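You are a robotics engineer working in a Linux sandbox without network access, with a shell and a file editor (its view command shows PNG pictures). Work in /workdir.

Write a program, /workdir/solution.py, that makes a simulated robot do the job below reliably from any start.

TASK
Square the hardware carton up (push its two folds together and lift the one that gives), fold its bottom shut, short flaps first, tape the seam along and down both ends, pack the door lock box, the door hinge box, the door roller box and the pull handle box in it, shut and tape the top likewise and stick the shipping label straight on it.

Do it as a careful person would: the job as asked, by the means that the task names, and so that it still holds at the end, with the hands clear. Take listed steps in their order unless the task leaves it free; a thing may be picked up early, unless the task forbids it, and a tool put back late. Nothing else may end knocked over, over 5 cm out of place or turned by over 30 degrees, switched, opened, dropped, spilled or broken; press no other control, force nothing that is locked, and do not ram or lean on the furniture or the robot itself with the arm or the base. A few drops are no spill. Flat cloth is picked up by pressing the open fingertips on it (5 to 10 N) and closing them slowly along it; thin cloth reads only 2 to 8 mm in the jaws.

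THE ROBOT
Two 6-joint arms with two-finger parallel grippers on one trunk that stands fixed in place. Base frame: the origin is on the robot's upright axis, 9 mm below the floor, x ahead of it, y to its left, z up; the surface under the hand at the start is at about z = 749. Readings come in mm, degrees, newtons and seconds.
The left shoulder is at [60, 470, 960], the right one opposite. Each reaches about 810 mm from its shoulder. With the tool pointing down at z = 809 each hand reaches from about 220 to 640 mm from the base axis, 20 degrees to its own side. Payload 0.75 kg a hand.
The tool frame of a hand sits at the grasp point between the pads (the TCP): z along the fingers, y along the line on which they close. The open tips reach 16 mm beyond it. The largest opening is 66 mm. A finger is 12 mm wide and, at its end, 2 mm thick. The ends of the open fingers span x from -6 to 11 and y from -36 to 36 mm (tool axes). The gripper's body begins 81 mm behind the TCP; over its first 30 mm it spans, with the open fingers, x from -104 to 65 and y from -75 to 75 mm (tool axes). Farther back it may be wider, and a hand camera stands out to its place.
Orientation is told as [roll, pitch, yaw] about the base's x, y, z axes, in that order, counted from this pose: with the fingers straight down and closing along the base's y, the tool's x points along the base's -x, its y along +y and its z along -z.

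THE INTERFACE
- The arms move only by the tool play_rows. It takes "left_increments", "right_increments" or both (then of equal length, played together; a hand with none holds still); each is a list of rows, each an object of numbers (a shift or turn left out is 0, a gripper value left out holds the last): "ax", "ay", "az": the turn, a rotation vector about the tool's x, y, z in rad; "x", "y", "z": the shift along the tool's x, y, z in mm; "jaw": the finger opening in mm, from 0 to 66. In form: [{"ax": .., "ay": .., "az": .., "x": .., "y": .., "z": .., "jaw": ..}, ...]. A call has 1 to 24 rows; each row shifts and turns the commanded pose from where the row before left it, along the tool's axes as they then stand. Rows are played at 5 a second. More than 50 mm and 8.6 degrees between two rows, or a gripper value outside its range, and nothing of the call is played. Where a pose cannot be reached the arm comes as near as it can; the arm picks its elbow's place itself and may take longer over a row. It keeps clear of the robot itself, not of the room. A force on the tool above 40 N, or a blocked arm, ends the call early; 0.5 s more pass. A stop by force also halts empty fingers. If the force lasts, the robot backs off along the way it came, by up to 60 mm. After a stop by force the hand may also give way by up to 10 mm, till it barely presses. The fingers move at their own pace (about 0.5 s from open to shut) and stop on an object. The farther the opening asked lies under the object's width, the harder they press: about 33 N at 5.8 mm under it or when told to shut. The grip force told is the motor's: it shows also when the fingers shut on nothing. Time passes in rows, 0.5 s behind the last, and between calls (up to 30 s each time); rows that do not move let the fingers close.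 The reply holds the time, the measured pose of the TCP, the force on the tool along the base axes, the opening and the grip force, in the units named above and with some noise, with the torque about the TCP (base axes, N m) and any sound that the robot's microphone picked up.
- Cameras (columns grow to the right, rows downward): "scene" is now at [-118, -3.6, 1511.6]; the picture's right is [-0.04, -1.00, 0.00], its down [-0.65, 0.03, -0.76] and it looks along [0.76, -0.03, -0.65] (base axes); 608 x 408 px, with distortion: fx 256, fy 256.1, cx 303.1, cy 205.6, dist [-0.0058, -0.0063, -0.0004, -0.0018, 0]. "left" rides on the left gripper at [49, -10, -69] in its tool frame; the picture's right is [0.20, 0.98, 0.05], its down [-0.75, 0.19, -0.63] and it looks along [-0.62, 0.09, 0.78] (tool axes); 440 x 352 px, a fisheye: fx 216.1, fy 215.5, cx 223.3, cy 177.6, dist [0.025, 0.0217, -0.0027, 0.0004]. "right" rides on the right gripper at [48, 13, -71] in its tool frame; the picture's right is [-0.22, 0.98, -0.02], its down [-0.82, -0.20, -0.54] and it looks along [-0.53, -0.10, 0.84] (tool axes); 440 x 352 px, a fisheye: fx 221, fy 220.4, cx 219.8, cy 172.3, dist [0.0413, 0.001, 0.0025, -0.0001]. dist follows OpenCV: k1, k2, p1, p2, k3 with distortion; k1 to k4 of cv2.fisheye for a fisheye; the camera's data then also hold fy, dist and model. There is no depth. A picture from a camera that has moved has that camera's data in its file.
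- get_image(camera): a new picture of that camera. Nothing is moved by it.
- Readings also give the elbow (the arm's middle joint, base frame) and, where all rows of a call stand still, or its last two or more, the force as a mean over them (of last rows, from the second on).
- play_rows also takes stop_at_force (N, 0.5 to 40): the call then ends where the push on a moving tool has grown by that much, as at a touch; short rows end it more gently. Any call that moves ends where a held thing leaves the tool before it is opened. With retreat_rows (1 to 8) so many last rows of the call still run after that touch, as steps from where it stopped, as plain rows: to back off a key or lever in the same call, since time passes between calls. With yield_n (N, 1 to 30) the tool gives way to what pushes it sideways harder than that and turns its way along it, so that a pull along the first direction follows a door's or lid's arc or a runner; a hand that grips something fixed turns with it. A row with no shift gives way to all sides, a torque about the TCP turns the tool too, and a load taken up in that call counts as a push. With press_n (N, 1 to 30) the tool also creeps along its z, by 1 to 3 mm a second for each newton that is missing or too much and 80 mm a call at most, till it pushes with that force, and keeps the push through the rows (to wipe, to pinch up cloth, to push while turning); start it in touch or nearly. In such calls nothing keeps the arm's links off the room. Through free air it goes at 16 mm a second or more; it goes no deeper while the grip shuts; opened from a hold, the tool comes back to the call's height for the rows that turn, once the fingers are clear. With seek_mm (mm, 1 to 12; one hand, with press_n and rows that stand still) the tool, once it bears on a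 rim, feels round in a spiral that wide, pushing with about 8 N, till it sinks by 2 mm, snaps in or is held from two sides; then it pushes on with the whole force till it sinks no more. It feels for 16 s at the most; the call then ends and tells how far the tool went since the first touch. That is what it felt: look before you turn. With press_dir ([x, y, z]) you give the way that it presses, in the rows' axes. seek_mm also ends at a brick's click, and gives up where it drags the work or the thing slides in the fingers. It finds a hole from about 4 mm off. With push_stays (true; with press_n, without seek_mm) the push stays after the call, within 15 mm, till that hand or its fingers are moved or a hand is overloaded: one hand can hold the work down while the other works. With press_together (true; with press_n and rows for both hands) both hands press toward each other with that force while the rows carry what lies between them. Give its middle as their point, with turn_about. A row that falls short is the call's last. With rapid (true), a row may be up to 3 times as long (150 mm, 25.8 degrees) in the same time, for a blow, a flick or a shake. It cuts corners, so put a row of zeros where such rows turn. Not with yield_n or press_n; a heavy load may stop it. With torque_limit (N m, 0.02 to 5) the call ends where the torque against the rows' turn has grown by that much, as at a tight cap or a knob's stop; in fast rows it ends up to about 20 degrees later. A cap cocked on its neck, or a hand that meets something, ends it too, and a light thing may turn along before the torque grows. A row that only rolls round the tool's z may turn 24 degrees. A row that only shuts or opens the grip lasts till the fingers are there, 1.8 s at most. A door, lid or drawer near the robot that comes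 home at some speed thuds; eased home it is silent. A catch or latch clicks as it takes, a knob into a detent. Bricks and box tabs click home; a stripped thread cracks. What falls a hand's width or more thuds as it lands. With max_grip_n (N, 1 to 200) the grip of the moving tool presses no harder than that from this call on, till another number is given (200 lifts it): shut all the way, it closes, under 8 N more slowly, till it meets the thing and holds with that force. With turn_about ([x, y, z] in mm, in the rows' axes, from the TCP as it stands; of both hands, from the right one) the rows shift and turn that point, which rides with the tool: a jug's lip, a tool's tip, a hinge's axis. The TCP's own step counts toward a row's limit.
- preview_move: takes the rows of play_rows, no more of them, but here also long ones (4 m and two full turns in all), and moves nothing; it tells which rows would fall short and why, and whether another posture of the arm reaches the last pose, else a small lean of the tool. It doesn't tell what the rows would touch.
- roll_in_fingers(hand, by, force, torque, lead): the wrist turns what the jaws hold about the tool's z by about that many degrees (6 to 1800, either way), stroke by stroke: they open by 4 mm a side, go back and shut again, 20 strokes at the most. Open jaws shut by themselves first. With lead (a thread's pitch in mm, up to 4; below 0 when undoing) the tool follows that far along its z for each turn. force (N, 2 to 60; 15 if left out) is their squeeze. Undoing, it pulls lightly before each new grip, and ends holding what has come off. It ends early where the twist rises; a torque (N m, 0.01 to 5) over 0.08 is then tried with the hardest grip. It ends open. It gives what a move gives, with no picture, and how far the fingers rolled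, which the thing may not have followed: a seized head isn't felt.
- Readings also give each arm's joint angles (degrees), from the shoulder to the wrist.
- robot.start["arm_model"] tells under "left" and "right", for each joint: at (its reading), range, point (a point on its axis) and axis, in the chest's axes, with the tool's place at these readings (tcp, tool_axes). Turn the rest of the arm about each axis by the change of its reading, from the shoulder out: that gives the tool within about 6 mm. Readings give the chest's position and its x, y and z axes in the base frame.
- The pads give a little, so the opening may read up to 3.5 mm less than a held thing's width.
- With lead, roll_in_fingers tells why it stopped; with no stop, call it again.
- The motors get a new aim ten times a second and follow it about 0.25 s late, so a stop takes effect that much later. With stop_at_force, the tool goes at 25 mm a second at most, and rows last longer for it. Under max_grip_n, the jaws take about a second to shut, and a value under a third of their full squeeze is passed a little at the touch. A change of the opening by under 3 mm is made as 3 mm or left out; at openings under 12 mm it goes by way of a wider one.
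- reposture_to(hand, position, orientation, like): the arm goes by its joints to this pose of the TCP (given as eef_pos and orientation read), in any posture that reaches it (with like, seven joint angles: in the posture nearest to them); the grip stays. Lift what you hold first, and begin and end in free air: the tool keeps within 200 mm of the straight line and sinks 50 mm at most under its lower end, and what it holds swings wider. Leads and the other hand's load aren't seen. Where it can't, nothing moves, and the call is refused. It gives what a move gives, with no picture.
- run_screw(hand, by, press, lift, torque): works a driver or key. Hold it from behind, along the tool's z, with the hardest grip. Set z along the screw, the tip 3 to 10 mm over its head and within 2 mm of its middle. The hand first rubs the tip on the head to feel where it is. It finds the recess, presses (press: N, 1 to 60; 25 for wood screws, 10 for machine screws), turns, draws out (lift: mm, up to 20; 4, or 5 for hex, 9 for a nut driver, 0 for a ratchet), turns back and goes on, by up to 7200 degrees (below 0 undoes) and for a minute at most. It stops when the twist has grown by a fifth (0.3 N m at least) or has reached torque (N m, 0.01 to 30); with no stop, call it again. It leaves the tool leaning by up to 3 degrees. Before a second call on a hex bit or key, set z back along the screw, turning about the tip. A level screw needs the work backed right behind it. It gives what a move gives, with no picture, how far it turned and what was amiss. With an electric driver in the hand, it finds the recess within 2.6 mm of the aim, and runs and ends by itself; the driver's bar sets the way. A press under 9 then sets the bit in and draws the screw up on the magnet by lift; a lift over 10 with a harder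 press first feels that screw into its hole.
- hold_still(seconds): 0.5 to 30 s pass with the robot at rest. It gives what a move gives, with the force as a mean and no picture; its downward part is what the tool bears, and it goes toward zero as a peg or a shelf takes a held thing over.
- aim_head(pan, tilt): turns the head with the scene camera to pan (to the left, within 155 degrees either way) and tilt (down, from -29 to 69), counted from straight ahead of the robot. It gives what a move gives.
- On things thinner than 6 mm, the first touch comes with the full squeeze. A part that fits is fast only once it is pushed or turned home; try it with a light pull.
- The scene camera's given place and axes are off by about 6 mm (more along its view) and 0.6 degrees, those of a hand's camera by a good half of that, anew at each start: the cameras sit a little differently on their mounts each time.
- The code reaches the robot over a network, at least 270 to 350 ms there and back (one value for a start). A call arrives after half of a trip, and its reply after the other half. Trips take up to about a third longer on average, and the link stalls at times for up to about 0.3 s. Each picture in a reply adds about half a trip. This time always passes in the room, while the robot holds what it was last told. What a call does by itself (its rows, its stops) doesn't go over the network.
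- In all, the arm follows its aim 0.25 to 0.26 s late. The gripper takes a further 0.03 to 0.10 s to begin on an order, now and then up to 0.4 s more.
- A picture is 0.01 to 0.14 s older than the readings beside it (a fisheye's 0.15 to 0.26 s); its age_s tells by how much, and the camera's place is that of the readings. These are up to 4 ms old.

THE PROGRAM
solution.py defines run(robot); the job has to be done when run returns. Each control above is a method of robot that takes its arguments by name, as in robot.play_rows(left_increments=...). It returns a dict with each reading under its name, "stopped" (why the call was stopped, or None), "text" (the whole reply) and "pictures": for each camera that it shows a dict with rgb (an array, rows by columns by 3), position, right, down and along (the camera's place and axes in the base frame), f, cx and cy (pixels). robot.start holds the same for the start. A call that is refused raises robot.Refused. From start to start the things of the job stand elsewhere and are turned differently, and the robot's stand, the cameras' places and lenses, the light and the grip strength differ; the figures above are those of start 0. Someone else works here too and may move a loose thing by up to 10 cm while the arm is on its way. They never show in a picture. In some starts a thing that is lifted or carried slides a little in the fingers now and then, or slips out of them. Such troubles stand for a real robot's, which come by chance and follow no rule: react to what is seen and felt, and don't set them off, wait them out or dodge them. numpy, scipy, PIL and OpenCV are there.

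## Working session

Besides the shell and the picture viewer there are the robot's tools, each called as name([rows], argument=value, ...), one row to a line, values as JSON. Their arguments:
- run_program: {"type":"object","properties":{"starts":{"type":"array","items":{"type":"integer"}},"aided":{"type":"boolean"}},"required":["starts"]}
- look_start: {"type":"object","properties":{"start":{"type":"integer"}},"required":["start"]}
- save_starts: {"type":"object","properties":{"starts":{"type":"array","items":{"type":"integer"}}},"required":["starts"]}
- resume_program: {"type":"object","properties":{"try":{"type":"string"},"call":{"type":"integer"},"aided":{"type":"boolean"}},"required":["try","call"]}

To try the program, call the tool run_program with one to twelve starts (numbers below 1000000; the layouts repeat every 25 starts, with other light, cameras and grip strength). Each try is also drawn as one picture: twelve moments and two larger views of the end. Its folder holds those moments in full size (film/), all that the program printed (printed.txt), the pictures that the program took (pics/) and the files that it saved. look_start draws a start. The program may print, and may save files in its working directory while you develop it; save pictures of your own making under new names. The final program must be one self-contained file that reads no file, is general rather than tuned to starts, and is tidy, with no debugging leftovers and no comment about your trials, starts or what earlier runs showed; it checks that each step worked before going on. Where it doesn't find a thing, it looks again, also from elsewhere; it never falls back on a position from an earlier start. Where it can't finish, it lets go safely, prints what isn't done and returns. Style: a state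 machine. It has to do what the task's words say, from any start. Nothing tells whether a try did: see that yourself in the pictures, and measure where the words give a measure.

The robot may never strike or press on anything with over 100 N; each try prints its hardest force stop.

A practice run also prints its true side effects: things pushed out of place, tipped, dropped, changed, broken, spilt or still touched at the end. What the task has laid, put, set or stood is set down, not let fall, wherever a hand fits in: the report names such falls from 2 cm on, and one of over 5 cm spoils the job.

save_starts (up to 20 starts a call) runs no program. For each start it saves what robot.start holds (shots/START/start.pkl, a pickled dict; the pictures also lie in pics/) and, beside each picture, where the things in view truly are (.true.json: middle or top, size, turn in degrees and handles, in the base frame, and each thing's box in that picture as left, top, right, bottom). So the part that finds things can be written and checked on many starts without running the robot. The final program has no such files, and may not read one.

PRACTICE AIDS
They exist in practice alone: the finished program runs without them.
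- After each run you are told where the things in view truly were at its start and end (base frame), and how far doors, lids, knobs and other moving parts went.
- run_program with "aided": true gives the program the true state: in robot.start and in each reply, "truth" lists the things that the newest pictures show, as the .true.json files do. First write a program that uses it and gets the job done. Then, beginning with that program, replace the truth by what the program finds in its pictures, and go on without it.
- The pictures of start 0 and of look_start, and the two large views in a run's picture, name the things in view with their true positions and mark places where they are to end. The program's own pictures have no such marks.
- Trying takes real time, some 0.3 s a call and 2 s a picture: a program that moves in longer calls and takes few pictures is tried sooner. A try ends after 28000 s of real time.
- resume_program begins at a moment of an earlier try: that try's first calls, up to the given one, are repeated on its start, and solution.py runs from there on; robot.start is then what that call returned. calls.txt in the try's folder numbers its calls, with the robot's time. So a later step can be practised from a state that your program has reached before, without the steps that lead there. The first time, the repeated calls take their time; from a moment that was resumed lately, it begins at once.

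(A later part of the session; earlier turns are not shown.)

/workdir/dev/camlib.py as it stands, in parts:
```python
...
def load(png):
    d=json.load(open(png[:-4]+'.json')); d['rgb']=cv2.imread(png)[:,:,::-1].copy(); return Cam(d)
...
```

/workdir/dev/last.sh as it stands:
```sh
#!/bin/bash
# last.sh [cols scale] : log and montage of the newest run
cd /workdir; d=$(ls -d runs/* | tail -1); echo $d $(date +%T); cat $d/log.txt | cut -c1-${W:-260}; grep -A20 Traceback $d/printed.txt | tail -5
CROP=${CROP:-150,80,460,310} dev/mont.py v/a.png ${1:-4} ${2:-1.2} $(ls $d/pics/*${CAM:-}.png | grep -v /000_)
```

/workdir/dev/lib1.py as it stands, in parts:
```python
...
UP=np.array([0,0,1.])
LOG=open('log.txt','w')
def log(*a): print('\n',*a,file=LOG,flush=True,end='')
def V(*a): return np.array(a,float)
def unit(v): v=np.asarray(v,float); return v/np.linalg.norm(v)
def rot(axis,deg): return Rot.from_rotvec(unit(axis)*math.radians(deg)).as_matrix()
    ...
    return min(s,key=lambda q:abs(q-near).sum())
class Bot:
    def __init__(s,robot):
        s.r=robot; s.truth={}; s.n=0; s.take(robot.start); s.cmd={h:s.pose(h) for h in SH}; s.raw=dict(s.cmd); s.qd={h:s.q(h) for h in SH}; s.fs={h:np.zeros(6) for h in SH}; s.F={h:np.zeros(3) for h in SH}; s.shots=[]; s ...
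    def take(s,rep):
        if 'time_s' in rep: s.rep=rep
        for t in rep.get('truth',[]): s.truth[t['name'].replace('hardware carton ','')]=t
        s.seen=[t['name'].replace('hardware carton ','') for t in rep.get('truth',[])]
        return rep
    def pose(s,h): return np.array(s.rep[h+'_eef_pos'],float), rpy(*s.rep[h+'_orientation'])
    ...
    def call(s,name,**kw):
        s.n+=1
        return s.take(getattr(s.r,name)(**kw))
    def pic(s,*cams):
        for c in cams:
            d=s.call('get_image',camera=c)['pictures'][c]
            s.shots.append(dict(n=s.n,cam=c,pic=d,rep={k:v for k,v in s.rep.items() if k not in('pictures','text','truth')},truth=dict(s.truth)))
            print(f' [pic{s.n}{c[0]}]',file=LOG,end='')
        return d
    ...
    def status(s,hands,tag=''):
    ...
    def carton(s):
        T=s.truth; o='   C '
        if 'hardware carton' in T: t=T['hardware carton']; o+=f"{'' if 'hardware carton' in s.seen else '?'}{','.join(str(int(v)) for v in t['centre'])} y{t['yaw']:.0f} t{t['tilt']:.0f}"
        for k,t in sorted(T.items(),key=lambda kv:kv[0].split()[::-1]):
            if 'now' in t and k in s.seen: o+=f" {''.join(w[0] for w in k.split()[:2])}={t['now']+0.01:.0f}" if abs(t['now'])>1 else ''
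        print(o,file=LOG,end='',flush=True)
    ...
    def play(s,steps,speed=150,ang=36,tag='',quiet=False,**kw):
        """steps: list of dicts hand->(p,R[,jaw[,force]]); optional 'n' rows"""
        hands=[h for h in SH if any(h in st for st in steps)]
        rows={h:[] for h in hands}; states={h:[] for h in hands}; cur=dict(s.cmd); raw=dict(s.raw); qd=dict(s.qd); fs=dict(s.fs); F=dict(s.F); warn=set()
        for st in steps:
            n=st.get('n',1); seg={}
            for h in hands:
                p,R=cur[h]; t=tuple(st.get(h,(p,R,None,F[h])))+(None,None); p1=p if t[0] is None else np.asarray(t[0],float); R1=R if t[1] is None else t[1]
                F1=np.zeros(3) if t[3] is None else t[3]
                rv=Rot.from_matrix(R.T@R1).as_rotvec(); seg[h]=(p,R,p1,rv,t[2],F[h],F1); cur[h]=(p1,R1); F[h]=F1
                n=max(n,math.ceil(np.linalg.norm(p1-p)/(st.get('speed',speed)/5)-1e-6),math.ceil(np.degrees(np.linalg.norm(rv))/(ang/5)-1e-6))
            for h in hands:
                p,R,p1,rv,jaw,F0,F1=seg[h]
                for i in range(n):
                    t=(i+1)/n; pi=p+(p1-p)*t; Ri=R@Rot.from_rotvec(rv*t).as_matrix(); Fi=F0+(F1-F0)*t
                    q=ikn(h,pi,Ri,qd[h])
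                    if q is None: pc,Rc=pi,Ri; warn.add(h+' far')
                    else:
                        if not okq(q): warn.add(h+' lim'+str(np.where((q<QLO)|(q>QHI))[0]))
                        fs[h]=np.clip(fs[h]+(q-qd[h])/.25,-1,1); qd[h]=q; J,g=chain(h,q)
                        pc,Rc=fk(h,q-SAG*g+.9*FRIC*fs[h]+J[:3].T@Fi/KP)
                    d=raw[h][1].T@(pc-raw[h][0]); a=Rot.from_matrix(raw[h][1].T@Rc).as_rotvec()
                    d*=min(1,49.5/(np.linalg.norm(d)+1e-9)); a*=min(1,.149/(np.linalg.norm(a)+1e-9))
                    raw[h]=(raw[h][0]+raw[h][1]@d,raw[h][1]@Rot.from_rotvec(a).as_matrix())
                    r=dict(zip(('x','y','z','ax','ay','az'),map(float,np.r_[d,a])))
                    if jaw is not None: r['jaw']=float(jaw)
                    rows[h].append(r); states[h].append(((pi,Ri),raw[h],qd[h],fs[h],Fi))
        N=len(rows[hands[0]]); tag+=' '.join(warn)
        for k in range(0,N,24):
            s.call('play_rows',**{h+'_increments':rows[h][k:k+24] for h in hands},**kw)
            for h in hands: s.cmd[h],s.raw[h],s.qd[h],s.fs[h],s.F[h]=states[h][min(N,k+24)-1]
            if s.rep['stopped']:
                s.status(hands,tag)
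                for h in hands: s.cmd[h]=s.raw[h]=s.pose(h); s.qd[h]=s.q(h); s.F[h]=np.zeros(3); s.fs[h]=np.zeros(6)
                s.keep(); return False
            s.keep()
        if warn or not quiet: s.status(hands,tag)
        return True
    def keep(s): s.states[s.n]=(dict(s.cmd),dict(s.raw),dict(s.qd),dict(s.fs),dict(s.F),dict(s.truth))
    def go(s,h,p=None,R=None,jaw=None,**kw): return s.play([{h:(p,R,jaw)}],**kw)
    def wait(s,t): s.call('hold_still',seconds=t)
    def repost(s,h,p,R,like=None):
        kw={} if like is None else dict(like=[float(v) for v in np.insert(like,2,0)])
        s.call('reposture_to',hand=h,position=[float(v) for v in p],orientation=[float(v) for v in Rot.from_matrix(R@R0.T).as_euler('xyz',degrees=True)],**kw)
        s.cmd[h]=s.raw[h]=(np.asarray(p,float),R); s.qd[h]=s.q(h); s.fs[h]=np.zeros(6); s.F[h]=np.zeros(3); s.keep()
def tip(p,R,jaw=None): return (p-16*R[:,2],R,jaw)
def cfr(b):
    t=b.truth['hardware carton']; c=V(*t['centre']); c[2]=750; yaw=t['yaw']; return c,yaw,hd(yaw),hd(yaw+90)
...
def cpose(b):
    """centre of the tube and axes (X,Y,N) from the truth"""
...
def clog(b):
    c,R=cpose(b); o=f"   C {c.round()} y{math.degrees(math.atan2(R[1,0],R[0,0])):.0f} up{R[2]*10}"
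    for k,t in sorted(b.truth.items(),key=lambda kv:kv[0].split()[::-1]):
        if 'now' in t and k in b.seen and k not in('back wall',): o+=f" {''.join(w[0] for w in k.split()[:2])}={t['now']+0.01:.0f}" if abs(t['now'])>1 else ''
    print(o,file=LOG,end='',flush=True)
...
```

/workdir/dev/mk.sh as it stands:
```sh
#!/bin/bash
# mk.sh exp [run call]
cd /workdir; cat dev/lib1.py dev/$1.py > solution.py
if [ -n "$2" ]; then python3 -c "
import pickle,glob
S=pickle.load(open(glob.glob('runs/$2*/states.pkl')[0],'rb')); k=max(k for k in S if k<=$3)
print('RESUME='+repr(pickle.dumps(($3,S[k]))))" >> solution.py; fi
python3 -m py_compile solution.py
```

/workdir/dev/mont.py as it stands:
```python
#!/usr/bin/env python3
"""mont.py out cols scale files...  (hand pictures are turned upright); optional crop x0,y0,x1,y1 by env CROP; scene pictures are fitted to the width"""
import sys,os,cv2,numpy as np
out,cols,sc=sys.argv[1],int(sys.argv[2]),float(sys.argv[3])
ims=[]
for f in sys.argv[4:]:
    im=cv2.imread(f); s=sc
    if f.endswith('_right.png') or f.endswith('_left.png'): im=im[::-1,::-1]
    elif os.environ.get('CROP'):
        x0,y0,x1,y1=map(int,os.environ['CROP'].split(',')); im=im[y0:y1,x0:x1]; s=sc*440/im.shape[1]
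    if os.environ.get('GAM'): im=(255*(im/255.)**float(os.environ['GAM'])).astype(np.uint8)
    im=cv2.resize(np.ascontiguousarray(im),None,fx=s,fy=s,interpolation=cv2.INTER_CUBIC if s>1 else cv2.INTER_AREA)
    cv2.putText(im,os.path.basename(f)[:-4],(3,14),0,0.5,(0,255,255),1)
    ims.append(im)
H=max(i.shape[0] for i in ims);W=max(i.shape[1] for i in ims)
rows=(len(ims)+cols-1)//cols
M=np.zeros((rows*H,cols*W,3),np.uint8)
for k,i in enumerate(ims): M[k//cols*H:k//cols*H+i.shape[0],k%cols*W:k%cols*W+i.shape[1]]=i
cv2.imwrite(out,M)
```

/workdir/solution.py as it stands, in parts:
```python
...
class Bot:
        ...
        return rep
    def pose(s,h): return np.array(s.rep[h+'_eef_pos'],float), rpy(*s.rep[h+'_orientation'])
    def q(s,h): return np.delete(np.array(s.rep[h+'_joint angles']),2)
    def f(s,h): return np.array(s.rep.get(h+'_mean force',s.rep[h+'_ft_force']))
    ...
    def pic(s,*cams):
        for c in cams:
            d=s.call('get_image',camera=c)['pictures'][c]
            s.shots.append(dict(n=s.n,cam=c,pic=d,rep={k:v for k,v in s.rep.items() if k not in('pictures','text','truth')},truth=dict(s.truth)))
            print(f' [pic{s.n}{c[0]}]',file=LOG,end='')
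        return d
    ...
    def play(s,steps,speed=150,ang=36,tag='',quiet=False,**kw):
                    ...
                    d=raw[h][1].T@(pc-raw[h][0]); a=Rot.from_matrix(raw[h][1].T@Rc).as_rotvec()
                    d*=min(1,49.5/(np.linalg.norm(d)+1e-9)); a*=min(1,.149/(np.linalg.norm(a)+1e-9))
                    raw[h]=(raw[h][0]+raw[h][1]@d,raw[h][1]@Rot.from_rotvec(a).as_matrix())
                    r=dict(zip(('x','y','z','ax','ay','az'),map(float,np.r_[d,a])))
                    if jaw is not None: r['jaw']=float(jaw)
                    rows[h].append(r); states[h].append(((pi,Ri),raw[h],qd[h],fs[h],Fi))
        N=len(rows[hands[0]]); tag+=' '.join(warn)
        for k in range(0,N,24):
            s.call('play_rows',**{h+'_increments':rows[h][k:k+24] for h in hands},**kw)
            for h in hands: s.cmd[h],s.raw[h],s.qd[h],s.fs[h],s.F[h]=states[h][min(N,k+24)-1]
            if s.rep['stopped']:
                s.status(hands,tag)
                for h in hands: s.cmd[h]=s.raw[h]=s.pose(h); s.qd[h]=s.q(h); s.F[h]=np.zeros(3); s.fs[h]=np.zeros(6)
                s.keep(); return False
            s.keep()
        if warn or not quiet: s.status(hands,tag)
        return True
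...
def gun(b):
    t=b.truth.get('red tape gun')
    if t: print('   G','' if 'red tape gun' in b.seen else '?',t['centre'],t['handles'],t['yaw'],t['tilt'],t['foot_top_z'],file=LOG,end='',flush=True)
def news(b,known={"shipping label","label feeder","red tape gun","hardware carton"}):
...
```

```bash
cd /workdir && CROP=160,80,440,290 dev/last.sh 3 1
```

```text
runs/021_start7 22:40:36

 #4  |l 329,301,950 e-1,1,0 F4,-2,-3 P0,0,1 g0.0 |r 496,-64,778 e-6,5,2 F-14,-11,7 P1,0,-5 g65.9   C 482,12,751 y-85 t0 bw=178 lw=2
 #6  |l 361,-25,761 e0,-1,0 F-4,8,15 P-1,1,-11 g0.0   C 490,12,751 y-87 t0 bw=178 lw=2
 #8  |r 481,26,894 e0,4,8 F-12,-9,3 P1,1,-2 g65.6   C 490,16,751 y-85 t0 bw=48 lw=132
 #10  |r 491,-107,922 e-2,3,6 F9,7,5 P2,1,-5 g65.8   C [490.  16. 829.] y-85 up[ 0. -0. 10.] lw=74
 #11  |l 345,202,920 e-5,-48,-30 F6,-4,-2 P29,16,87 g0.0 <<left hand out of reach, approached as far as the arm can: row 12 (row 12: the arm can't take that pose from this posture; short by 28.0 mm and 5.0 degrees)>>   C [487.  19. 829.] y-85 up[ 0.  0. 10.] l
 #13 right lim[5] left lim[5] |l 358,176,928 e-112,32,93 F-5,6,2 P478,-443,-406 g65.9 |r 522,-93,918 e32,13,82 F-12,-9,-1 P424,331,-711 g65.9   C [492.  26. 829.] y-83 up[ 0. -0. 10.] lw=76 [pic14s]
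 #15 right lim[5] left lim[5] |l 359,174,930 e-38,49,31 F-5,6,0 P126,-73,-396 g65.9 |r 535,-101,925 e118,23,26 F-14,-8,-1 P-118,-90,205 g65.9 <<left hand out of reach, approached as far as the arm can: row 1 (row 1: the arm can't take that pose from this postu
 #17  |l 370,179,925 e-27,54,42 F-2,-1,2 P688,-614,-439 g65.9 |r 532,-108,905 e115,16,21 F11,8,1 P-122,-91,216 g65.9   C [492.  26. 828.] y-82 up[-0. -0. 10.] lw=76 rw=76
 #18  |l 276,177,987 e-118,12,4 F2,1,-6 P615,-659,-109 g65.9 |r 524,-96,1036 e104,68,53 F-16,-11,-7 P-87,-79,145 g65.9   C [492.  26. 829.] y-82 up[-0. -0. 10.] lw=76 rw=76 [pic19s]
```

View /workdir/v/a.png

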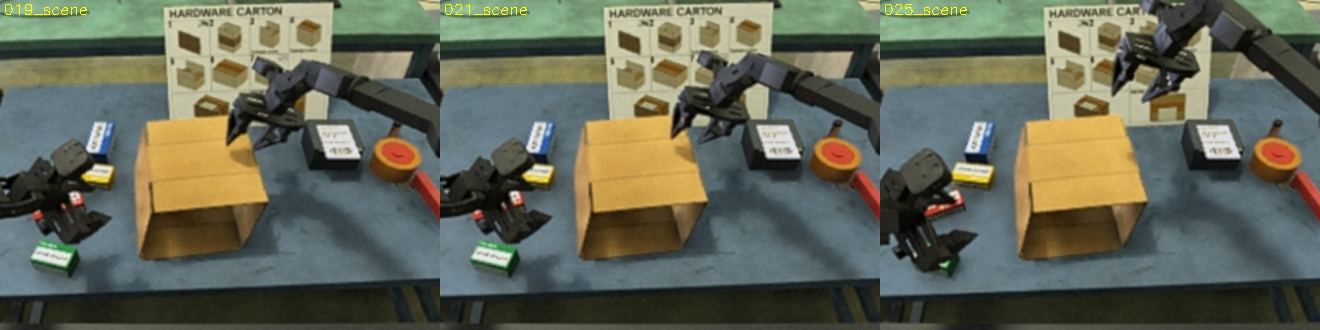

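```bash
cd /workdir && cat > dev/kin.py <<'E'
import math, time, pickle, json
import numpy as np, cv2
from scipy.spatial.transform import Rotation as Rot
np.set_printoptions(precision=1,suppress=True,linewidth=200)
R0=np.diag([-1.,1.,-1.])
UP=np.array([0,0,1.])
def V(*a): return np.array(a,float)
def unit(v): v=np.asarray(v,float); return v/np.linalg.norm(v)
def cs(a): return math.cos(math.radians(a))
def sn(a): return math.sin(math.radians(a))
def expm(v): return cv2.Rodrigues(np.asarray(v,float))[0]
def logm(R): return Rot.from_matrix(R).as_rotvec()
def rot(axis,deg): return expm(unit(axis)*math.radians(deg))
def Rz(a): c,s=cs(a),sn(a); return np.array([[c,-s,0],[s,c,0],[0,0,1]])
def Ry(a): c,s=cs(a),sn(a); return np.array([[c,0,s],[0,1,0],[-s,0,c]])
def hd(deg): return V(cs(deg),sn(deg),0)
def heading(v): return math.degrees(math.atan2(v[1],v[0]))
def wrap(a): return (a+180)%360-180
def rpy(r,p,y): return Rot.from_euler('xyz',[r,p,y],degrees=True).as_matrix()@R0
def frame(z,x=None,y=None):
    z=unit(z)
    if x is not None:
        x=np.asarray(x,float); x=unit(x-z*(x@z)); return np.c_[x,np.cross(z,x),z]
    y=np.asarray(y,float); y=unit(y-z*(y@z)); return np.c_[np.cross(y,z),y,z]
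def aim(heading,down,roll=0): return Rz(heading)@Ry(down-90)@R0@Rz(roll)
SH={'left':V(60,470,960),'right':V(60,-470,960)}
SG={'left':V(-1,1,1,-1,1,-1),'right':np.ones(6)}
QLO=V(-175,-104,2,-175,-105,-175); QHI=V(175,70,178,175,126,175)
L1=math.hypot(59.55,300); A1=math.degrees(math.atan2(59.55,300)); L2=300.; L3=199.75
def fk(h,q):
    q=q*SG[h]
    Ru=Rz(q[0])@Ry(q[1]); Rf=Ru@Ry(q[2]); R=Rf@Rz(q[3])@Ry(q[4])@Rz(q[5])
    return SH[h]+Ru@V(59.55,0,300)+Rf[:,2]*L2+R[:,2]*L3,R
def iks(h,p,R):
    w=p-R[:,2]*L3-SH[h]; r=math.hypot(w[0],w[1]); d=math.hypot(r,w[2])
    if d>L1+L2-0.5 or d<60: return []
    q0=heading(w); b=math.degrees(math.acos((d*d-L1*L1-L2*L2)/(2*L1*L2)))
    a=math.degrees(math.atan2(r,w[2])-math.atan2(L2*sn(b),L1+L2*cs(b)))
    q1=a-A1;q2=b+A1
    M=(Rz(q0)@Ry(q1+q2)).T@R
    q4=math.degrees(math.acos(max(-1,min(1,M[2,2])))); q3=heading(M[:,2]); q5=math.degrees(math.atan2(M[2,1],-M[2,0]))
    return [wrap(q)*SG[h] for q in (V(q0,q1,q2,q3,q4,q5),V(q0,q1,q2,q3+180,-q4,q5+180))]
def ikn(h,p,R,near):
    s=[near+wrap(q-near) for q in iks(h,p,R)]
    return min(s,key=lambda q:abs(q-near).sum()) if s else None
KP=np.radians(V(43,265,227,78,37,10.4))   # Nm per degree
SAG=V(0,.1,.11,.45,.22,0); FRIC=V(.27,.64,.55,.2,.17,.36)
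def chain(h,q):
    q=q*SG[h]
    Rw=Rz(q[0]); Ru=Rw@Ry(q[1]); e=SH[h]+Ru@V(59.55,0,300)
    Rf=Ru@Ry(q[2]); w=e+Rf[:,2]*L2; Rr=Rf@Rz(q[3]); Rp=Rr@Ry(q[4]); R=Rp@Rz(q[5])
    ax=np.array([UP,Rw[:,1],Rw[:,1],Rf[:,2],Rr[:,1],R[:,2]])*SG[h][:,None]; pt=np.array([SH[h],SH[h],e,w,w,w])
    ms=[(1,.7986,SH[h]+Ru@V(20.7,0,226.5)),(2,.7926,e+Rf@V(0,0,105.7)),(3,.3222,e+Rr@V(0,6.8,251.3)),(4,.4148,w+Rp@V(-10.6,0,46.7)),(5,.846,w+R@V(-18.2,0,110))]
    tau=np.zeros(6)
    for k,m,c in ms: d=(c-pt[:k+1])/1000; tau[:k+1]+=9.81*m*(ax[:k+1,1]*d[:,0]-ax[:k+1,0]*d[:,1])
    return np.r_[np.cross(ax,(w+R[:,2]*L3-pt)/1000).T,ax.T],tau
def margin(q): return min((q-QLO).min(),(QHI-q).min(),(q[2]-28)*.7,abs(q[4])-6)
def between(a,b,t): return a[0]+(b[0]-a[0])*t,a[1]@expm(logm(a[1].T@b[1])*t)
def ease(h,poses,q=None):
    """least margin (degrees) along the path, and the best starting posture"""
    dense=[poses[0][:2]]
    for a,b in zip(poses,poses[1:]):
        n=1+int(max(np.linalg.norm(a[0]-b[0])/40,np.linalg.norm(logm(a[1].T@b[1]))/.2))
        dense+=[between(a,b,(i+1)/n) for i in range(n)]
    best=(-999,None)
    for q0 in ([q] if q is not None else iks(h,*dense[0])):
        m=99; qq=q0
        for p,R in dense:
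            qq=ikn(h,p,R,qq)
            if qq is None: m=-99; break
            m=min(m,margin(qq))
        if m>best[0]: best=(m,q0)
    return best
def tip(p,R,jaw=None,F=None): return (p-16*R[:,2],R,jaw,F)
def pad(p,R,F=None): return tip(p+np.sign(R[2,1])*33*R[:,1],R,66,F)
def squeeze(c,X,d,out=0,F=0,tau=38):
    return {h:tip(c-s*X*(108.5+4+out),frame(s*X*cs(tau)-d*sn(tau),x=-d),66,s*X*F) for h,s in (('left',1),('right',-1))}
ROLLER=V(141,-50,0)
def gframe(h,beta):
    t=hd(h+90); gx=-UP*cs(beta)-t*sn(beta); gz=-hd(h); return np.c_[gx,np.cross(gz,gx),gz]
E
python3 - <<'E'
s=open('/workdir/dev/lib1.py').read()
a=s.index('class Bot:'); e=s.index('def tip(p')
bot=s[a:e]
bot=bot.replace("s.F={h:np.zeros(3) for h in SH}","s.F={h:np.zeros(6) for h in SH}; s.load={h:None for h in SH}").replace("s.F[h]=np.zeros(3)","s.F[h]=np.zeros(6)")
bot=bot.replace("F1=np.zeros(3) if t[3] is None else t[3]","F1=np.zeros(6) if t[3] is None else np.r_[t[3],0,0,0][:6]")
bot=bot.replace("J[:3].T@Fi/KP)","J.T@(Fi+s.weight(h,Ri))/KP)")
bot=bot.replace("    def keep(s):","""    def weight(s,h,R):
        if s.load[h] is None: return np.zeros(6)
        w,c=s.load[h]; return np.r_[UP*w,np.cross(R@c/1000,UP*w)]
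    def start(s,steps,**kw):
        \"\"\"goes by the joints to the first pose of each hand, in the posture that suits the path\"\"\"
        for h in SH:
            P=[st[h] for st in steps if h in st and st[h][0] is not None]
            if not P: continue
            m,q=ease(h,P); log('  ease',h,round(m),q)
            if m<-3: raise RuntimeError('path')
            s.repost(h,P[0][0],P[0][1],q)
    def keep(s):""")
bot=bot.replace("            s.keep()\n        if warn","            s.keep()\n            if 'out of reach' in s.rep['text']: s.status(hands,tag); raise RuntimeError('reach')\n        if warn")
rest=s[s.index('def cfr(b)'):]
import re
for f in ('pad','cs','sn','squeeze','gframe','jgo'):
    rest=re.sub(r'def %s\(.*?(?=\n(def |ROLLER)|\Z)'%f,'',rest,flags=re.S)
open('/workdir/dev/lib2.py','w').write("LOG=open('log.txt','w')\ndef log(*a): print('\\n',*a,file=LOG,flush=True,end='')\n"+bot+rest+'\n')
E
sed -i 's#cat dev/lib1.py#cat dev/kin.py dev/lib2.py#' dev/mk.sh
cat > /tmp/t.py <<'E'
import sys; sys.path.insert(0,'/workdir/dev')
from kin import *
for tau in (30,38,50):
 for yaw in (-60,-75,-90,-110,-125):
  X=hd(yaw);Y=hd(yaw+90); o=[]
  for c0,c1 in (((490,15),(400,0)),((400,0),(400,0)),((450,100),(380,0)),((340,-50),(340,-50))):
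    d=unit(UP-Y); c=V(*c0,828); e=V(*c1,876)
    st=[squeeze(c+UP*80,X,d,40,tau=tau),squeeze(c,X,d,25,tau=tau)]+[squeeze(c+(e-c)*t+UP*50*sn(180*t),X,rot(X,-90*t)@d,tau=tau) for t in np.linspace(0,1,7)]+[squeeze(e+UP*80,X,unit(UP+Y),40,tau=tau)]
    o.append([round(ease(h,[s[h] for s in st])[0]) for h in SH])
  print(tau,yaw,o)
E
python3 /tmp/t.py
```

```text
30 -60 [[19, -99], [18, -99], [23, -1], [16, -8]]
30 -75 [[28, 6], [27, 6], [33, 8], [21, 8]]
30 -90 [[23, 23], [23, 23], [24, 24], [31, 22]]
30 -110 [[-1, 23], [-1, 24], [2, 17], [9, 17]]
30 -125 [[-99, 15], [-99, 17], [-99, 13], [-99, 22]]
38 -60 [[5, -99], [5, -99], [10, -99], [2, -12]]
38 -75 [[17, 1], [15, 1], [23, 3], [8, 5]]
38 -90 [[19, 19], [19, 19], [21, 19], [20, 20]]
38 -110 [[-5, 11], [-7, 10], [-3, 4], [4, 14]]
38 -125 [[-99, 2], [-99, 2], [-99, -1], [-99, 6]]
50 -60 [[3, -99], [4, -99], [-2, -99], [7, -20]]
50 -75 [[0, -9], [-4, -9], [5, -5], [0, -1]]
50 -90 [[12, 11], [9, 9], [14, 2], [3, 13]]
50 -110 [[-99, -3], [-99, -1], [-13, 4], [-6, -4]]
50 -125 [[-99, 7], [-99, 6], [-99, 10], [-99, 3]]
```

```bash
cd /workdir && cat > dev/e6.py <<'E'
def square(b):
    b.call('aim_head',pan=0,tilt=50)
    b.repost('left',V(330,300,950),aim(0,60,90)); b.repost('right',V(350,-200,950),aim(0,90))
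    c,yaw,X,Y=cfr(b)
    R=rot([1,0,0],-2.5)@aim(yaw+90,80)
    b.play([{'right':tip(c+X*75+UP*40,R),'left':(None,None,0)},{'right':tip(c+X*75+UP*11,R,F=-UP*4),'speed':40},{'right':tip(V(505,-70,761),R,F=-UP*5),'speed':60}]); b.carton()
    c,yaw,X,Y=cfr(b)
    RR=aim(yaw+180,65,90); RL=aim(yaw+90,45,90)
    b.play([{'right':tip(V(500,-70,820),R)},{'right':pad(c+X*275+UP*50,RR)},{'left':tip(c+X*25-Y*145+UP*40,RL)}],quiet=True)
    b.play([{'left':tip(c+X*25-Y*145+UP*3,RL)},{'left':tip(c+X*25-Y*112+UP*3,RL)},{'left':tip(c+X*25-Y*112,RL,F=-UP*12),'n':4}],speed=40); b.carton()
    def arc(a,r=143,out=0): return {'right':pad(c+X*(105+r*cs(a)+out)+UP*(r*sn(a)),aim(yaw+180,65-max(0,a-90)*.4,90),-X*4*max(0,cs(a))*(out==0))}
    b.play([{'right':pad(c+X*275+UP*2,RR)},{'right':pad(c+X*252+UP*2,RR,-X*4),'speed':30}]+[arc(a) for a in (5,10,20,30,45,60,75,90,105,120,135)],speed=90); b.carton()
    b.wait(8); b.play([arc(120,148),arc(105,155),arc(90,165),arc(75,200)]); clog(b)
    b.play([{'left':tip(c+X*25-Y*150+UP*30,RL)},{'left':tip(c-X*170-Y*150+UP*150,RL),'right':(V(420,-250,1000),None)}]); clog(b)
def quarter(b,c1,sg=-1):
    c,C=cpose(b); X=C[:,0]; Y=np.cross(UP,X); d=unit(UP+sg*Y); d1=rot(X,90*sg)@d
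    s0=[squeeze(c+UP*80,X,d,50),squeeze(c,X,d,25),{**squeeze(c,X,d),'speed':40},{**squeeze(c,X,d,F=6),'n':3}]; st=[]
    for t in np.linspace(0,1,7):
        p=c+(c1-c)*t; p[2]=750+(c[2]-750)*cs(90*t)+(c1[2]-750)*sn(90*t)+15; st.append(squeeze(p,X,rot(X,sg*90*t)@d,F=6))
    b.start(s0+st); b.play(s0); clog(b); b.pic('scene')
    b.play(st); clog(b); b.pic('scene')
    b.play([squeeze(c1,X,d1,F=6)],speed=30); clog(b)
    b.play([{**squeeze(c1,X,d1),'n':3},{**squeeze(c1,X,d1,30),'speed':50},squeeze(c1+UP*80,X,d1,70)]); clog(b); b.pic('scene')
def main(b):
    square(b); quarter(b,V(400,0,876.5))
E
dev/mk.sh e6
```

```text
(no output)
```

run_program(starts=[7], aided=true)

```text
start 7: the program crashed; ended at 5 s after 3 calls; force stops 0; side effects: none; picture: runs/022_start7/film.png
truly, at the start (base frame, mm): hardware carton middle [399.0, 17.0, 751.0], turned -87.0 degrees; door lock box middle [693.0, 240.0, 769.0], turned 177.0 degrees; hardware carton inside top [354.0, 15.0, 828.0], turned -87.0 degrees; door hinge box middle [576.0, 241.0, 765.0], turned 81.0 degrees; door roller box middle [345.0, 280.0, 770.0], turned -104.0 degrees; pull handle box middle [482.0, 303.0, 764.0], turned 116.0 degrees; shipping label middle [639.0, -331.0, 825.0], turned -88.0 degrees; hardware carton back bottom flap middle [317.0, -136.0, 760.0], turned to 0.0 degrees (shut 90.0, open 0.0); hardware carton front bottom flap middle [310.0, 13.0, 751.0], turned to 0.0 degrees (shut 90.0, open 0.0); hardware carton left bottom flap middle [312.0, 44.0, 758.0], turned to 0.0 degrees (shut 90.0, open 0.0); hardware carton left wall middle [397.0, 48.0, 758.0], turned to 2.0 degrees (shut 90.0, open 0.0); hardware carton back wall middle [406.0, -132.0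, 760.0], turned to 178.0 degrees (shut 90.0, open 0.0); hardware carton left top flap middle [482.0, 52.0, 758.0], turned to 0.0 degrees (shut 90.0, open 0.0); hardware carton back top flap middle [494.0, -128.0, 760.0], turned to 0.0 degrees (shut 90.0, open 0.0); hardware carton front top flap middle [487.0, 22.0, 751.0], turned to 0.0 degrees (shut 90.0, open 0.0)
truly, at the end (base frame, mm): hardware carton middle [399.0, 17.0, 751.0], turned -87.0 degrees; door lock box middle [693.0, 240.0, 769.0], turned 177.0 degrees; hardware carton inside top [354.0, 15.0, 828.0], turned -87.0 degrees; door hinge box middle [576.0, 241.0, 765.0], turned 81.0 degrees; door roller box middle [345.0, 280.0, 770.0], turned -104.0 degrees; pull handle box middle [482.0, 303.0, 764.0], turned 116.0 degrees; shipping label middle [639.0, -331.0, 825.0], turned -88.0 degrees; hardware carton back bottom flap middle [317.0, -136.0, 760.0], turned to 0.0 degrees (shut 90.0, open 0.0); hardware carton back wall middle [406.0, -132.0, 760.0], turned to 178.0 degrees (shut 90.0, open 0.0); hardware carton back top flap middle [494.0, -128.0, 760.0], turned to 0.0 degrees (shut 90.0, open 0.0); hardware carton front bottom flap middle [310.0, 13.0, 751.0], turned to 0.0 degrees (shut 90.0, open 0.0); hardware carton left bottom flap middle [312.0, 44.0, 758.0], turned to 0.0 degrees (shut 90.0, open 0.0); hardware carton left wall middle [397.0, 48.0, 758.0], turned to 2.0 degrees (shut 90.0, open 0.0); hardware carton front top flap middle [487.0, 22.0, 751.0], turned to 0.0 degrees (shut 90.0, open 0.0); hardware carton left top flap middle [482.0, 52.0, 758.0], turned to 0.0 degrees (shut 90.0, open 0.0); label feeder middle [665.0, -330.0, 787.0], turned -88.0 degrees
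truly, parts that move: hardware carton back bottom flap turns from 90 (shut) to 0 (open) degrees: 0 at the start, 0 to 0 on the way, 0 at the end; hardware carton front bottom flap turns from 90 (shut) to 0 (open) degrees: 0 at the start, 0 to 0 on the way, 0 at the end; hardware carton left bottom flap turns from 90 (shut) to 0 (open) degrees: 0 at the start, 0 to 0 on the way, 0 at the end; hardware carton left wall turns from 90 (shut) to 0 (open) degrees: 2 at the start, 2 to 2 on the way, 2 at the end; hardware carton back wall turns from 90 (shut) to 0 (open) degrees: 178 at the start, 178 to 178 on the way, 178 at the end; hardware carton left top flap turns from 90 (shut) to 0 (open) degrees: 0 at the start, 0 to 0 on the way, 0 at the end; hardware carton back top flap turns from 90 (shut) to 0 (open) degrees: 0 at the start, 0 to 0 on the way, 0 at the end; hardware carton front top flap turns from 90 (shut) to 0 (open) degrees: 0 at the start, 0 to 0 on the way, 0 at the end
Traceback (most recent call last):
  File "solution.py", line 195, in run
    try: main(b)
         ~~~~^^^
  File "solution.py", line 257, in main
    square(b); quarter(b,V(400,0,876.5))
    ~~~~~~^^^
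  File "solution.py", line 238, in square
    b.play([{'right':tip(c+X*75+UP*40,R),'left':(None,None,0)},{'right':tip(c+X*75+UP*11,R,F=-UP*4),'speed':40},{'right':tip(V(505,-70,761),R,F=-UP*5),'speed':60}]); b.carton()
    ~~~~~~^^^^^^^^^^^^^^^^^^^^^^^^^^^^^^^^^^^^^^^^^^^^^^^^^^^^^^^^^^^^^^^^^^^^^^^^^^^^^^^^^^^^^^^^^^^^^^^^^^^^^^^^^^^^^^^^^^^^^^^^^^^^^^^^^^^^^^^^^^^^^^^^^^^^^^^^^^
  File "solution.py", line 147, in play
    if not okq(q): warn.add(h+' lim'+str(np.where((q<QLO)|(q>QHI))[0]))
           ^^^
NameError: name 'okq' is not defined
```

```bash
cd /workdir && CROP=160,80,440,290 dev/last.sh 3 1
```

```text
runs/022_start7 22:41:49
    ~~~~~~^^^^^^^^^^^^^^^^^^^^^^^^^^^^^^^^^^^^^^^^^^^^^^^^^^^^^^^^^^^^^^^^^^^^^^^^^^^^^^^^^^^^^^^^^^^^^^^^^^^^^^^^^^^^^^^^^^^^^^^^^^^^^^^^^^^^^^^^^^^^^^^^^^^^^^^^^^
  File "solution.py", line 147, in play
    if not okq(q): warn.add(h+' lim'+str(np.where((q<QLO)|(q>QHI))[0]))
           ^^^
NameError: name 'okq' is not definedTraceback (most recent call last):
  File "/workdir/dev/mont.py", line 15, in <module>
    H=max(i.shape[0] for i in ims);W=max(i.shape[1] for i in ims)
ValueError: max() iterable argument is empty
```

View /workdir/v/a.png

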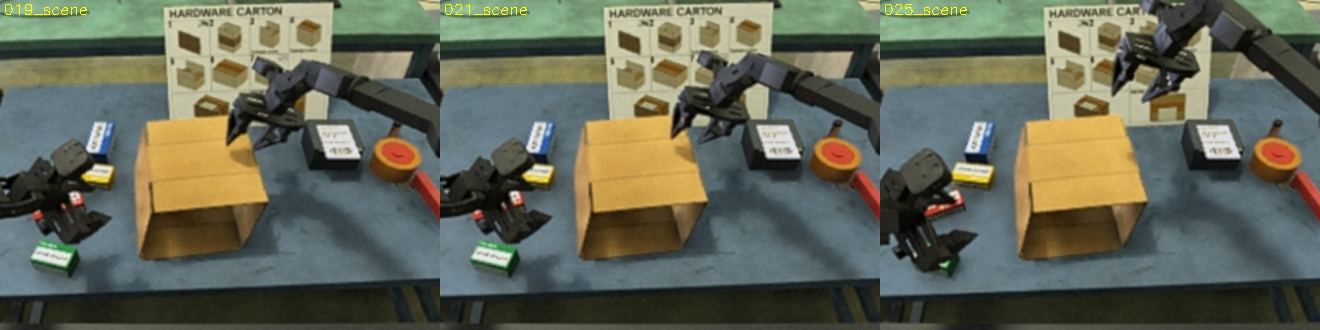

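```bash
cd /workdir && echo "def okq(q,m=0): return bool(np.all(q>=QLO+m) and np.all(q<=QHI-m))" >> dev/kin.py && cat > dev/dry.py <<'E'
"""kinematic dry run of solution.py with a frozen world"""
import sys,os,runpy,pickle,json,glob,traceback; sys.path.insert(0,'/workdir/dev')
from kin import *
st=int(os.environ.get('ST',7)); os.makedirs('/tmp/dry',exist_ok=True); os.chdir('/tmp/dry')
G=runpy.run_path('/workdir/solution.py')
class Fake:
    class Refused(Exception): pass
    def __init__(s):
        s.start=pickle.load(open(f'/workdir/shots/{st}/start.pkl','rb')); s.pics=s.start['pictures']
        s.truth=[t for f in glob.glob(f'/workdir/shots/{st}/pics/*.true.json') for t in json.load(open(f))['things']]
        if not any('gun' in t['name'] for t in s.truth): s.truth.append({'name':'red tape gun','centre':[560.,-450,779],'yaw':10.,'tilt':0,'foot_top_z':[750,808],'handles':[[471.,-483,779]]})
        s.P={h:(np.array(s.start[h+'_eef_pos']),rpy(*s.start[h+'_orientation'])) for h in SH}; s.Q={h:np.delete(s.start[h+'_joint angles'],2) for h in SH}
        if 'RESUME' in G:
            n,x=pickle.loads(G['RESUME']); s.P=dict(x[1]); s.Q=dict(x[2]); s.truth=list({t['name']:t for t in s.truth if 'carton' not in t['name']}.values())+list(x[5].values())
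        s.start=s.rep()
    def rep(s,**k):
        r=dict(s.start); r.update(truth=s.truth,text='',stopped=None)
        for h in SH: r[h+'_eef_pos']=list(s.P[h][0]); r[h+'_orientation']=list(Rot.from_matrix(s.P[h][1]@R0.T).as_euler('xyz',degrees=True)); r[h+'_joint angles']=list(np.insert(s.Q[h],2,0))
        return r
    aim_head=hold_still=rep
    def get_image(s,camera): return {'pictures':{camera:s.pics[camera]},'truth':s.truth}
    def reposture_to(s,hand,position,orientation,like=None):
        s.P[hand]=(np.array(position),rpy(*orientation)); q=ikn(hand,*s.P[hand],s.Q[hand] if like is None else np.delete(like,2)); assert q is not None,('repost',hand,position); s.Q[hand]=wrap(q); return s.rep()
    def play_rows(s,**k):
        for h in SH:
            for r in k.get(h+'_increments',[]):
                p,R=s.P[h]; s.P[h]=(p+R@[r.get(a,0) for a in 'xyz'],R@expm([r.get(a,0) for a in('ax','ay','az')])); q=ikn(h,*s.P[h],s.Q[h]); s.Q[h]=s.Q[h] if q is None else q
        return s.rep()
try: G['run'](Fake())
except Exception: print(''.join(l for l in traceback.format_exc().splitlines(True) if '^^' not in l)[-700:])
for l in open('log.txt'):
    if any(k in l for k in(' far',' lim','ease')): print(l.rstrip()[:110])
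E
echo 'python3 dev/dry.py' >> dev/mk.sh; dev/mk.sh e6
```

```text
   ease left 26 [ 28.4   6.3 139.9 -47.7 -37.4 -24.5]
   ease right 23 [ 30.3  11.4 130.7 -57.1 -36.3 -16.9]
```

run_program(starts=[7], aided=true)

```text
start 7: the program ran to its end; ended at 61 s after 20 calls; force stops 0; side effects: none; picture: runs/023_start7/film.png
truly, at the start (base frame, mm): hardware carton middle [399.0, 17.0, 751.0], turned -87.0 degrees; door lock box middle [693.0, 240.0, 769.0], turned 177.0 degrees; hardware carton inside top [354.0, 15.0, 828.0], turned -87.0 degrees; door hinge box middle [576.0, 241.0, 765.0], turned 81.0 degrees; door roller box middle [345.0, 280.0, 770.0], turned -104.0 degrees; pull handle box middle [482.0, 303.0, 764.0], turned 116.0 degrees; shipping label middle [639.0, -331.0, 825.0], turned -88.0 degrees; hardware carton back bottom flap middle [317.0, -136.0, 760.0], turned to 0.0 degrees (shut 90.0, open 0.0); hardware carton front bottom flap middle [310.0, 13.0, 751.0], turned to 0.0 degrees (shut 90.0, open 0.0); hardware carton left bottom flap middle [312.0, 44.0, 758.0], turned to 0.0 degrees (shut 90.0, open 0.0); hardware carton left wall middle [397.0, 48.0, 758.0], turned to 2.0 degrees (shut 90.0, open 0.0); hardware carton back wall middle [406.0, -132.0, 760.0], turned to 178.0 degrees (shut 90.0, open 0.0); hardware carton left top flap middle [482.0, 52.0, 758.0], turned to 0.0 degrees (shut 90.0, open 0.0); hardware carton back top flap middle [494.0, -128.0, 760.0], turned to 0.0 degrees (shut 90.0, open 0.0); hardware carton front top flap middle [487.0, 22.0, 751.0], turned to 0.0 degrees (shut 90.0, open 0.0)
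truly, at the end (base frame, mm): hardware carton middle [438.0, 121.0, 751.0], turned -103.0 degrees; door lock box middle [693.0, 240.0, 769.0], turned 177.0 degrees; hardware carton inside top [394.0, 131.0, 828.0], turned -103.0 degrees; door hinge box middle [577.0, 245.0, 765.0], turned 79.0 degrees; door roller box middle [345.0, 291.0, 770.0], turned -101.0 degrees; pull handle box middle [482.0, 303.0, 764.0], turned 116.0 degrees; shipping label middle [639.0, -331.0, 825.0], turned -88.0 degrees; hardware carton left bottom flap middle [366.0, 190.0, 805.0], turned to 0.5 degrees (shut 90.0, open 0.0); hardware carton left wall middle [449.0, 171.0, 805.0], turned to 42.4 degrees (shut 90.0, open 0.0); hardware carton left top flap middle [532.0, 152.0, 805.0], turned to 0.1 degrees (shut 90.0, open 0.0); hardware carton back bottom flap middle [326.0, 33.0, 856.0], turned to 0.0 degrees (shut 90.0, open 0.0); hardware carton back wall middle [413.0, 13.0, 856.0], turned to 137.6 degrees (shut 90.0, open 0.0); hardware carton front bottom flap middle [351.0, 141.0, 752.0], turned to 0.9 degrees (shut 90.0, open 0.0); hardware carton right top flap middle [484.0, -55.0, 803.0], turned to 1.0 degrees (shut 90.0, open 0.0); hardware carton right wall middle [402.0, -37.0, 803.0], turned to 42.4 degrees (shut 90.0, open 0.0); hardware carton back top flap middle [500.0, -7.0, 857.0], turned to -0.3 degrees (shut 90.0, open 0.0)
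truly, parts that move: hardware carton back bottom flap turns from 90 (shut) to 0 (open) degrees: 0 at the start, 0 to 0 on the way, 0 at the end; hardware carton front bottom flap turns from 90 (shut) to 0 (open) degrees: 0 at the start, 0 to 0.9 on the way, 0.9 at the end; hardware carton left bottom flap turns from 90 (shut) to 0 (open) degrees: 0 at the start, 0 to 0.8 on the way, 0.5 at the end; hardware carton left wall turns from 90 (shut) to 0 (open) degrees: 2 at the start, 2 to 133.5 on the way, 42.4 at the end; hardware carton back wall turns from 90 (shut) to 0 (open) degrees: 178 at the start, 46.5 to 178 on the way, 137.6 at the end; hardware carton left top flap turns from 90 (shut) to 0 (open) degrees: 0 at the start, 0 to 0.1 on the way, 0.1 at the end; hardware carton back top flap turns from 90 (shut) to 0 (open) degrees: 0 at the start, -0.3 to 0 on the way, -0.3 at the end; hardware carton front top flap turns from 90 (shut) to 0 (open) degrees: 0 at the start, 0 to 0.3 on the way, 0.2 at the end
```

```bash
cd /workdir && CROP=160,80,440,290 dev/last.sh 3 1
```

```text
runs/023_start7 22:43:52

 #4  |l 330,301,950 e0,1,0 F3,-1,-4 P0,0,-1 g0.0 |r 497,-64,778 e-6,5,2 F-14,-11,7 P1,0,-5 g65.9   C 490,12,751 y-90 t0 bw=178 lw=2
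 #6  |l 366,-14,761 e0,-1,0 F-4,6,16 P0,1,-13 g0.0   C 498,8,751 y-92 t0 bw=178 lw=2
 #8  |r 494,21,891 e4,0,6 F-9,-8,3 P1,2,-3 g65.9   C 499,13,751 y-90 t0 bw=47 lw=133
 #10  |r 489,-118,969 e-1,3,-2 F14,9,1 P-1,0,1 g65.9   C [499.  13. 828.] y-90 up[ 0.  0. 10.] lw=89
 #11  |l 330,181,911 e1,-1,0 F3,-8,-3 P-2,1,0 g0.0 |r 421,-250,999 e1,0,-1 F10,5,1 P0,0,-2 g65.9   C [497.  14. 828.] y-90 up[ 0. -0. 10.] lw=89
   ease left 25 [ 19.6  20.5 116.3 -72.2 -39.   -5.3]
   ease right 26 [ 24.   21.5 114.3 -68.5 -35.5  -5.7]
 #14  |l 481,126,837 e-10,-13,2 F-6,7,4 P-2,-1,0 g65.9 |r 482,-101,835 e-8,10,0 F-4,-8,4 P-1,3,0 g65.9   C [502.  36. 853.] y-85 up[2.7 0.  9.6] lw=65 [pic15s]
 #16  |l 394,106,904 e-13,-19,5 F-9,4,4 P-1,1,-3 g65.8 |r 391,-109,898 e-15,16,0 F-11,-5,1 P1,1,2 g65.9   C [437. 131. 860.] y-110 up[3.4 0.1 9.4] rb=1 lw=24 rw=24 [pic17s]
 #18  |l 396,106,890 e-12,-19,7 F-2,1,6 P-1,1,-3 g65.6 |r 392,-109,884 e-14,16,1 F-9,-5,2 P1,1,1 g65.9   C [435. 128. 849.] y-105 up[1.9 0.3 9.8] lw=27
 #19  |l 407,197,962 e-1,2,-1 F2,-1,-5 P0,0,0 g65.9 |r 406,-195,961 e0,0,-2 F4,2,-4 P0,0,0 g65.9   C [438. 122. 829.] y-103 up[ 0.  0. 10.] lw=42 [pic20s]
```

```bash
cd /workdir && ls runs/023_start7/film | tr '\n' ' '; sed -n 10,15p runs/023_start7/calls.txt; CROP=180,90,420,290 dev/mont.py v/a.png 4 1 runs/023_start7/film/0[678]* runs/023_start7/pics/0[12]*scene.png
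```

```text
00_0s.png 01_5s.png 02_15s.png 03_24s.png 04_35s.png 05_41s.png 06_41s.png 07_47s.png 08_50s.png 09_55s.png 10_60s.png 11_61s.png 10 37.9 s play_rows
11 40.9 s play_rows
12 43.6 s reposture_to
13 46.6 s reposture_to
14 49.7 s play_rows
15 50.0 s get_image
```

View /workdir/v/a.png

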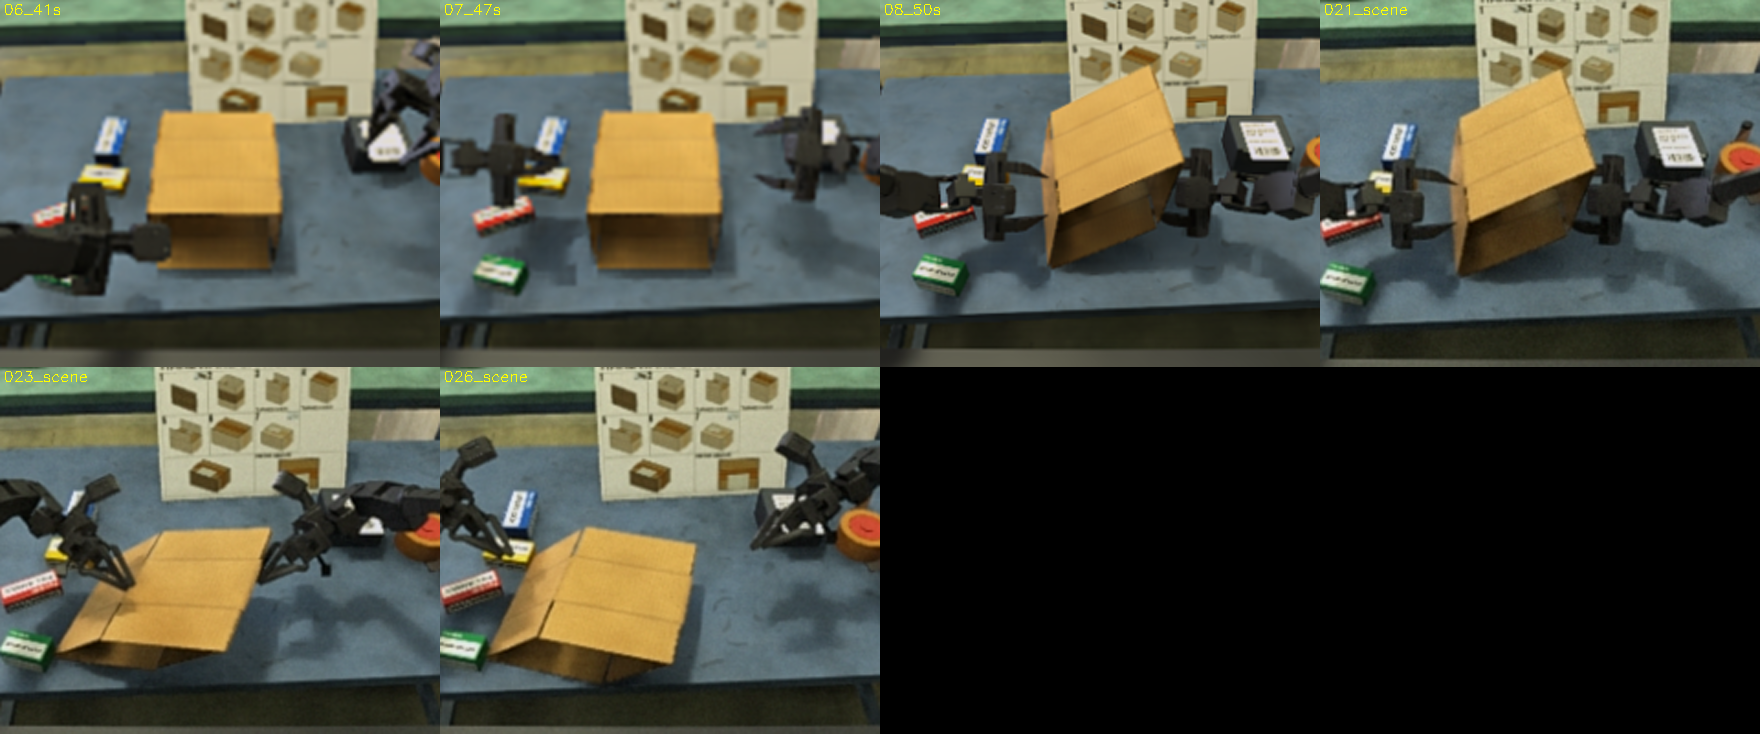

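```bash
cd /workdir && cp dev/e6.py dev/st1.py && sed -i '/^def main/,$d' dev/st1.py && sed -i 's#dev/lib2.py#dev/lib2.py dev/st1.py#' dev/mk.sh && cat > dev/e6.py <<'E'
def main(b):
    c,C=cpose(b); X=C[:,0]; Y=np.cross(UP,X); d=unit(UP-Y)
    for o in (25,15,10,5,0):
        b.play([squeeze(c,X,d,o)],speed=60); clog(b)
    b.pic('scene','left','right')
    for F in (1,2,3,4,6):
        b.play([{**squeeze(c,X,d,F=F),'n':2}],speed=60); clog(b)
    b.pic('scene','left','right')
E
dev/mk.sh e6 023 13
```

```text
(no output)
```

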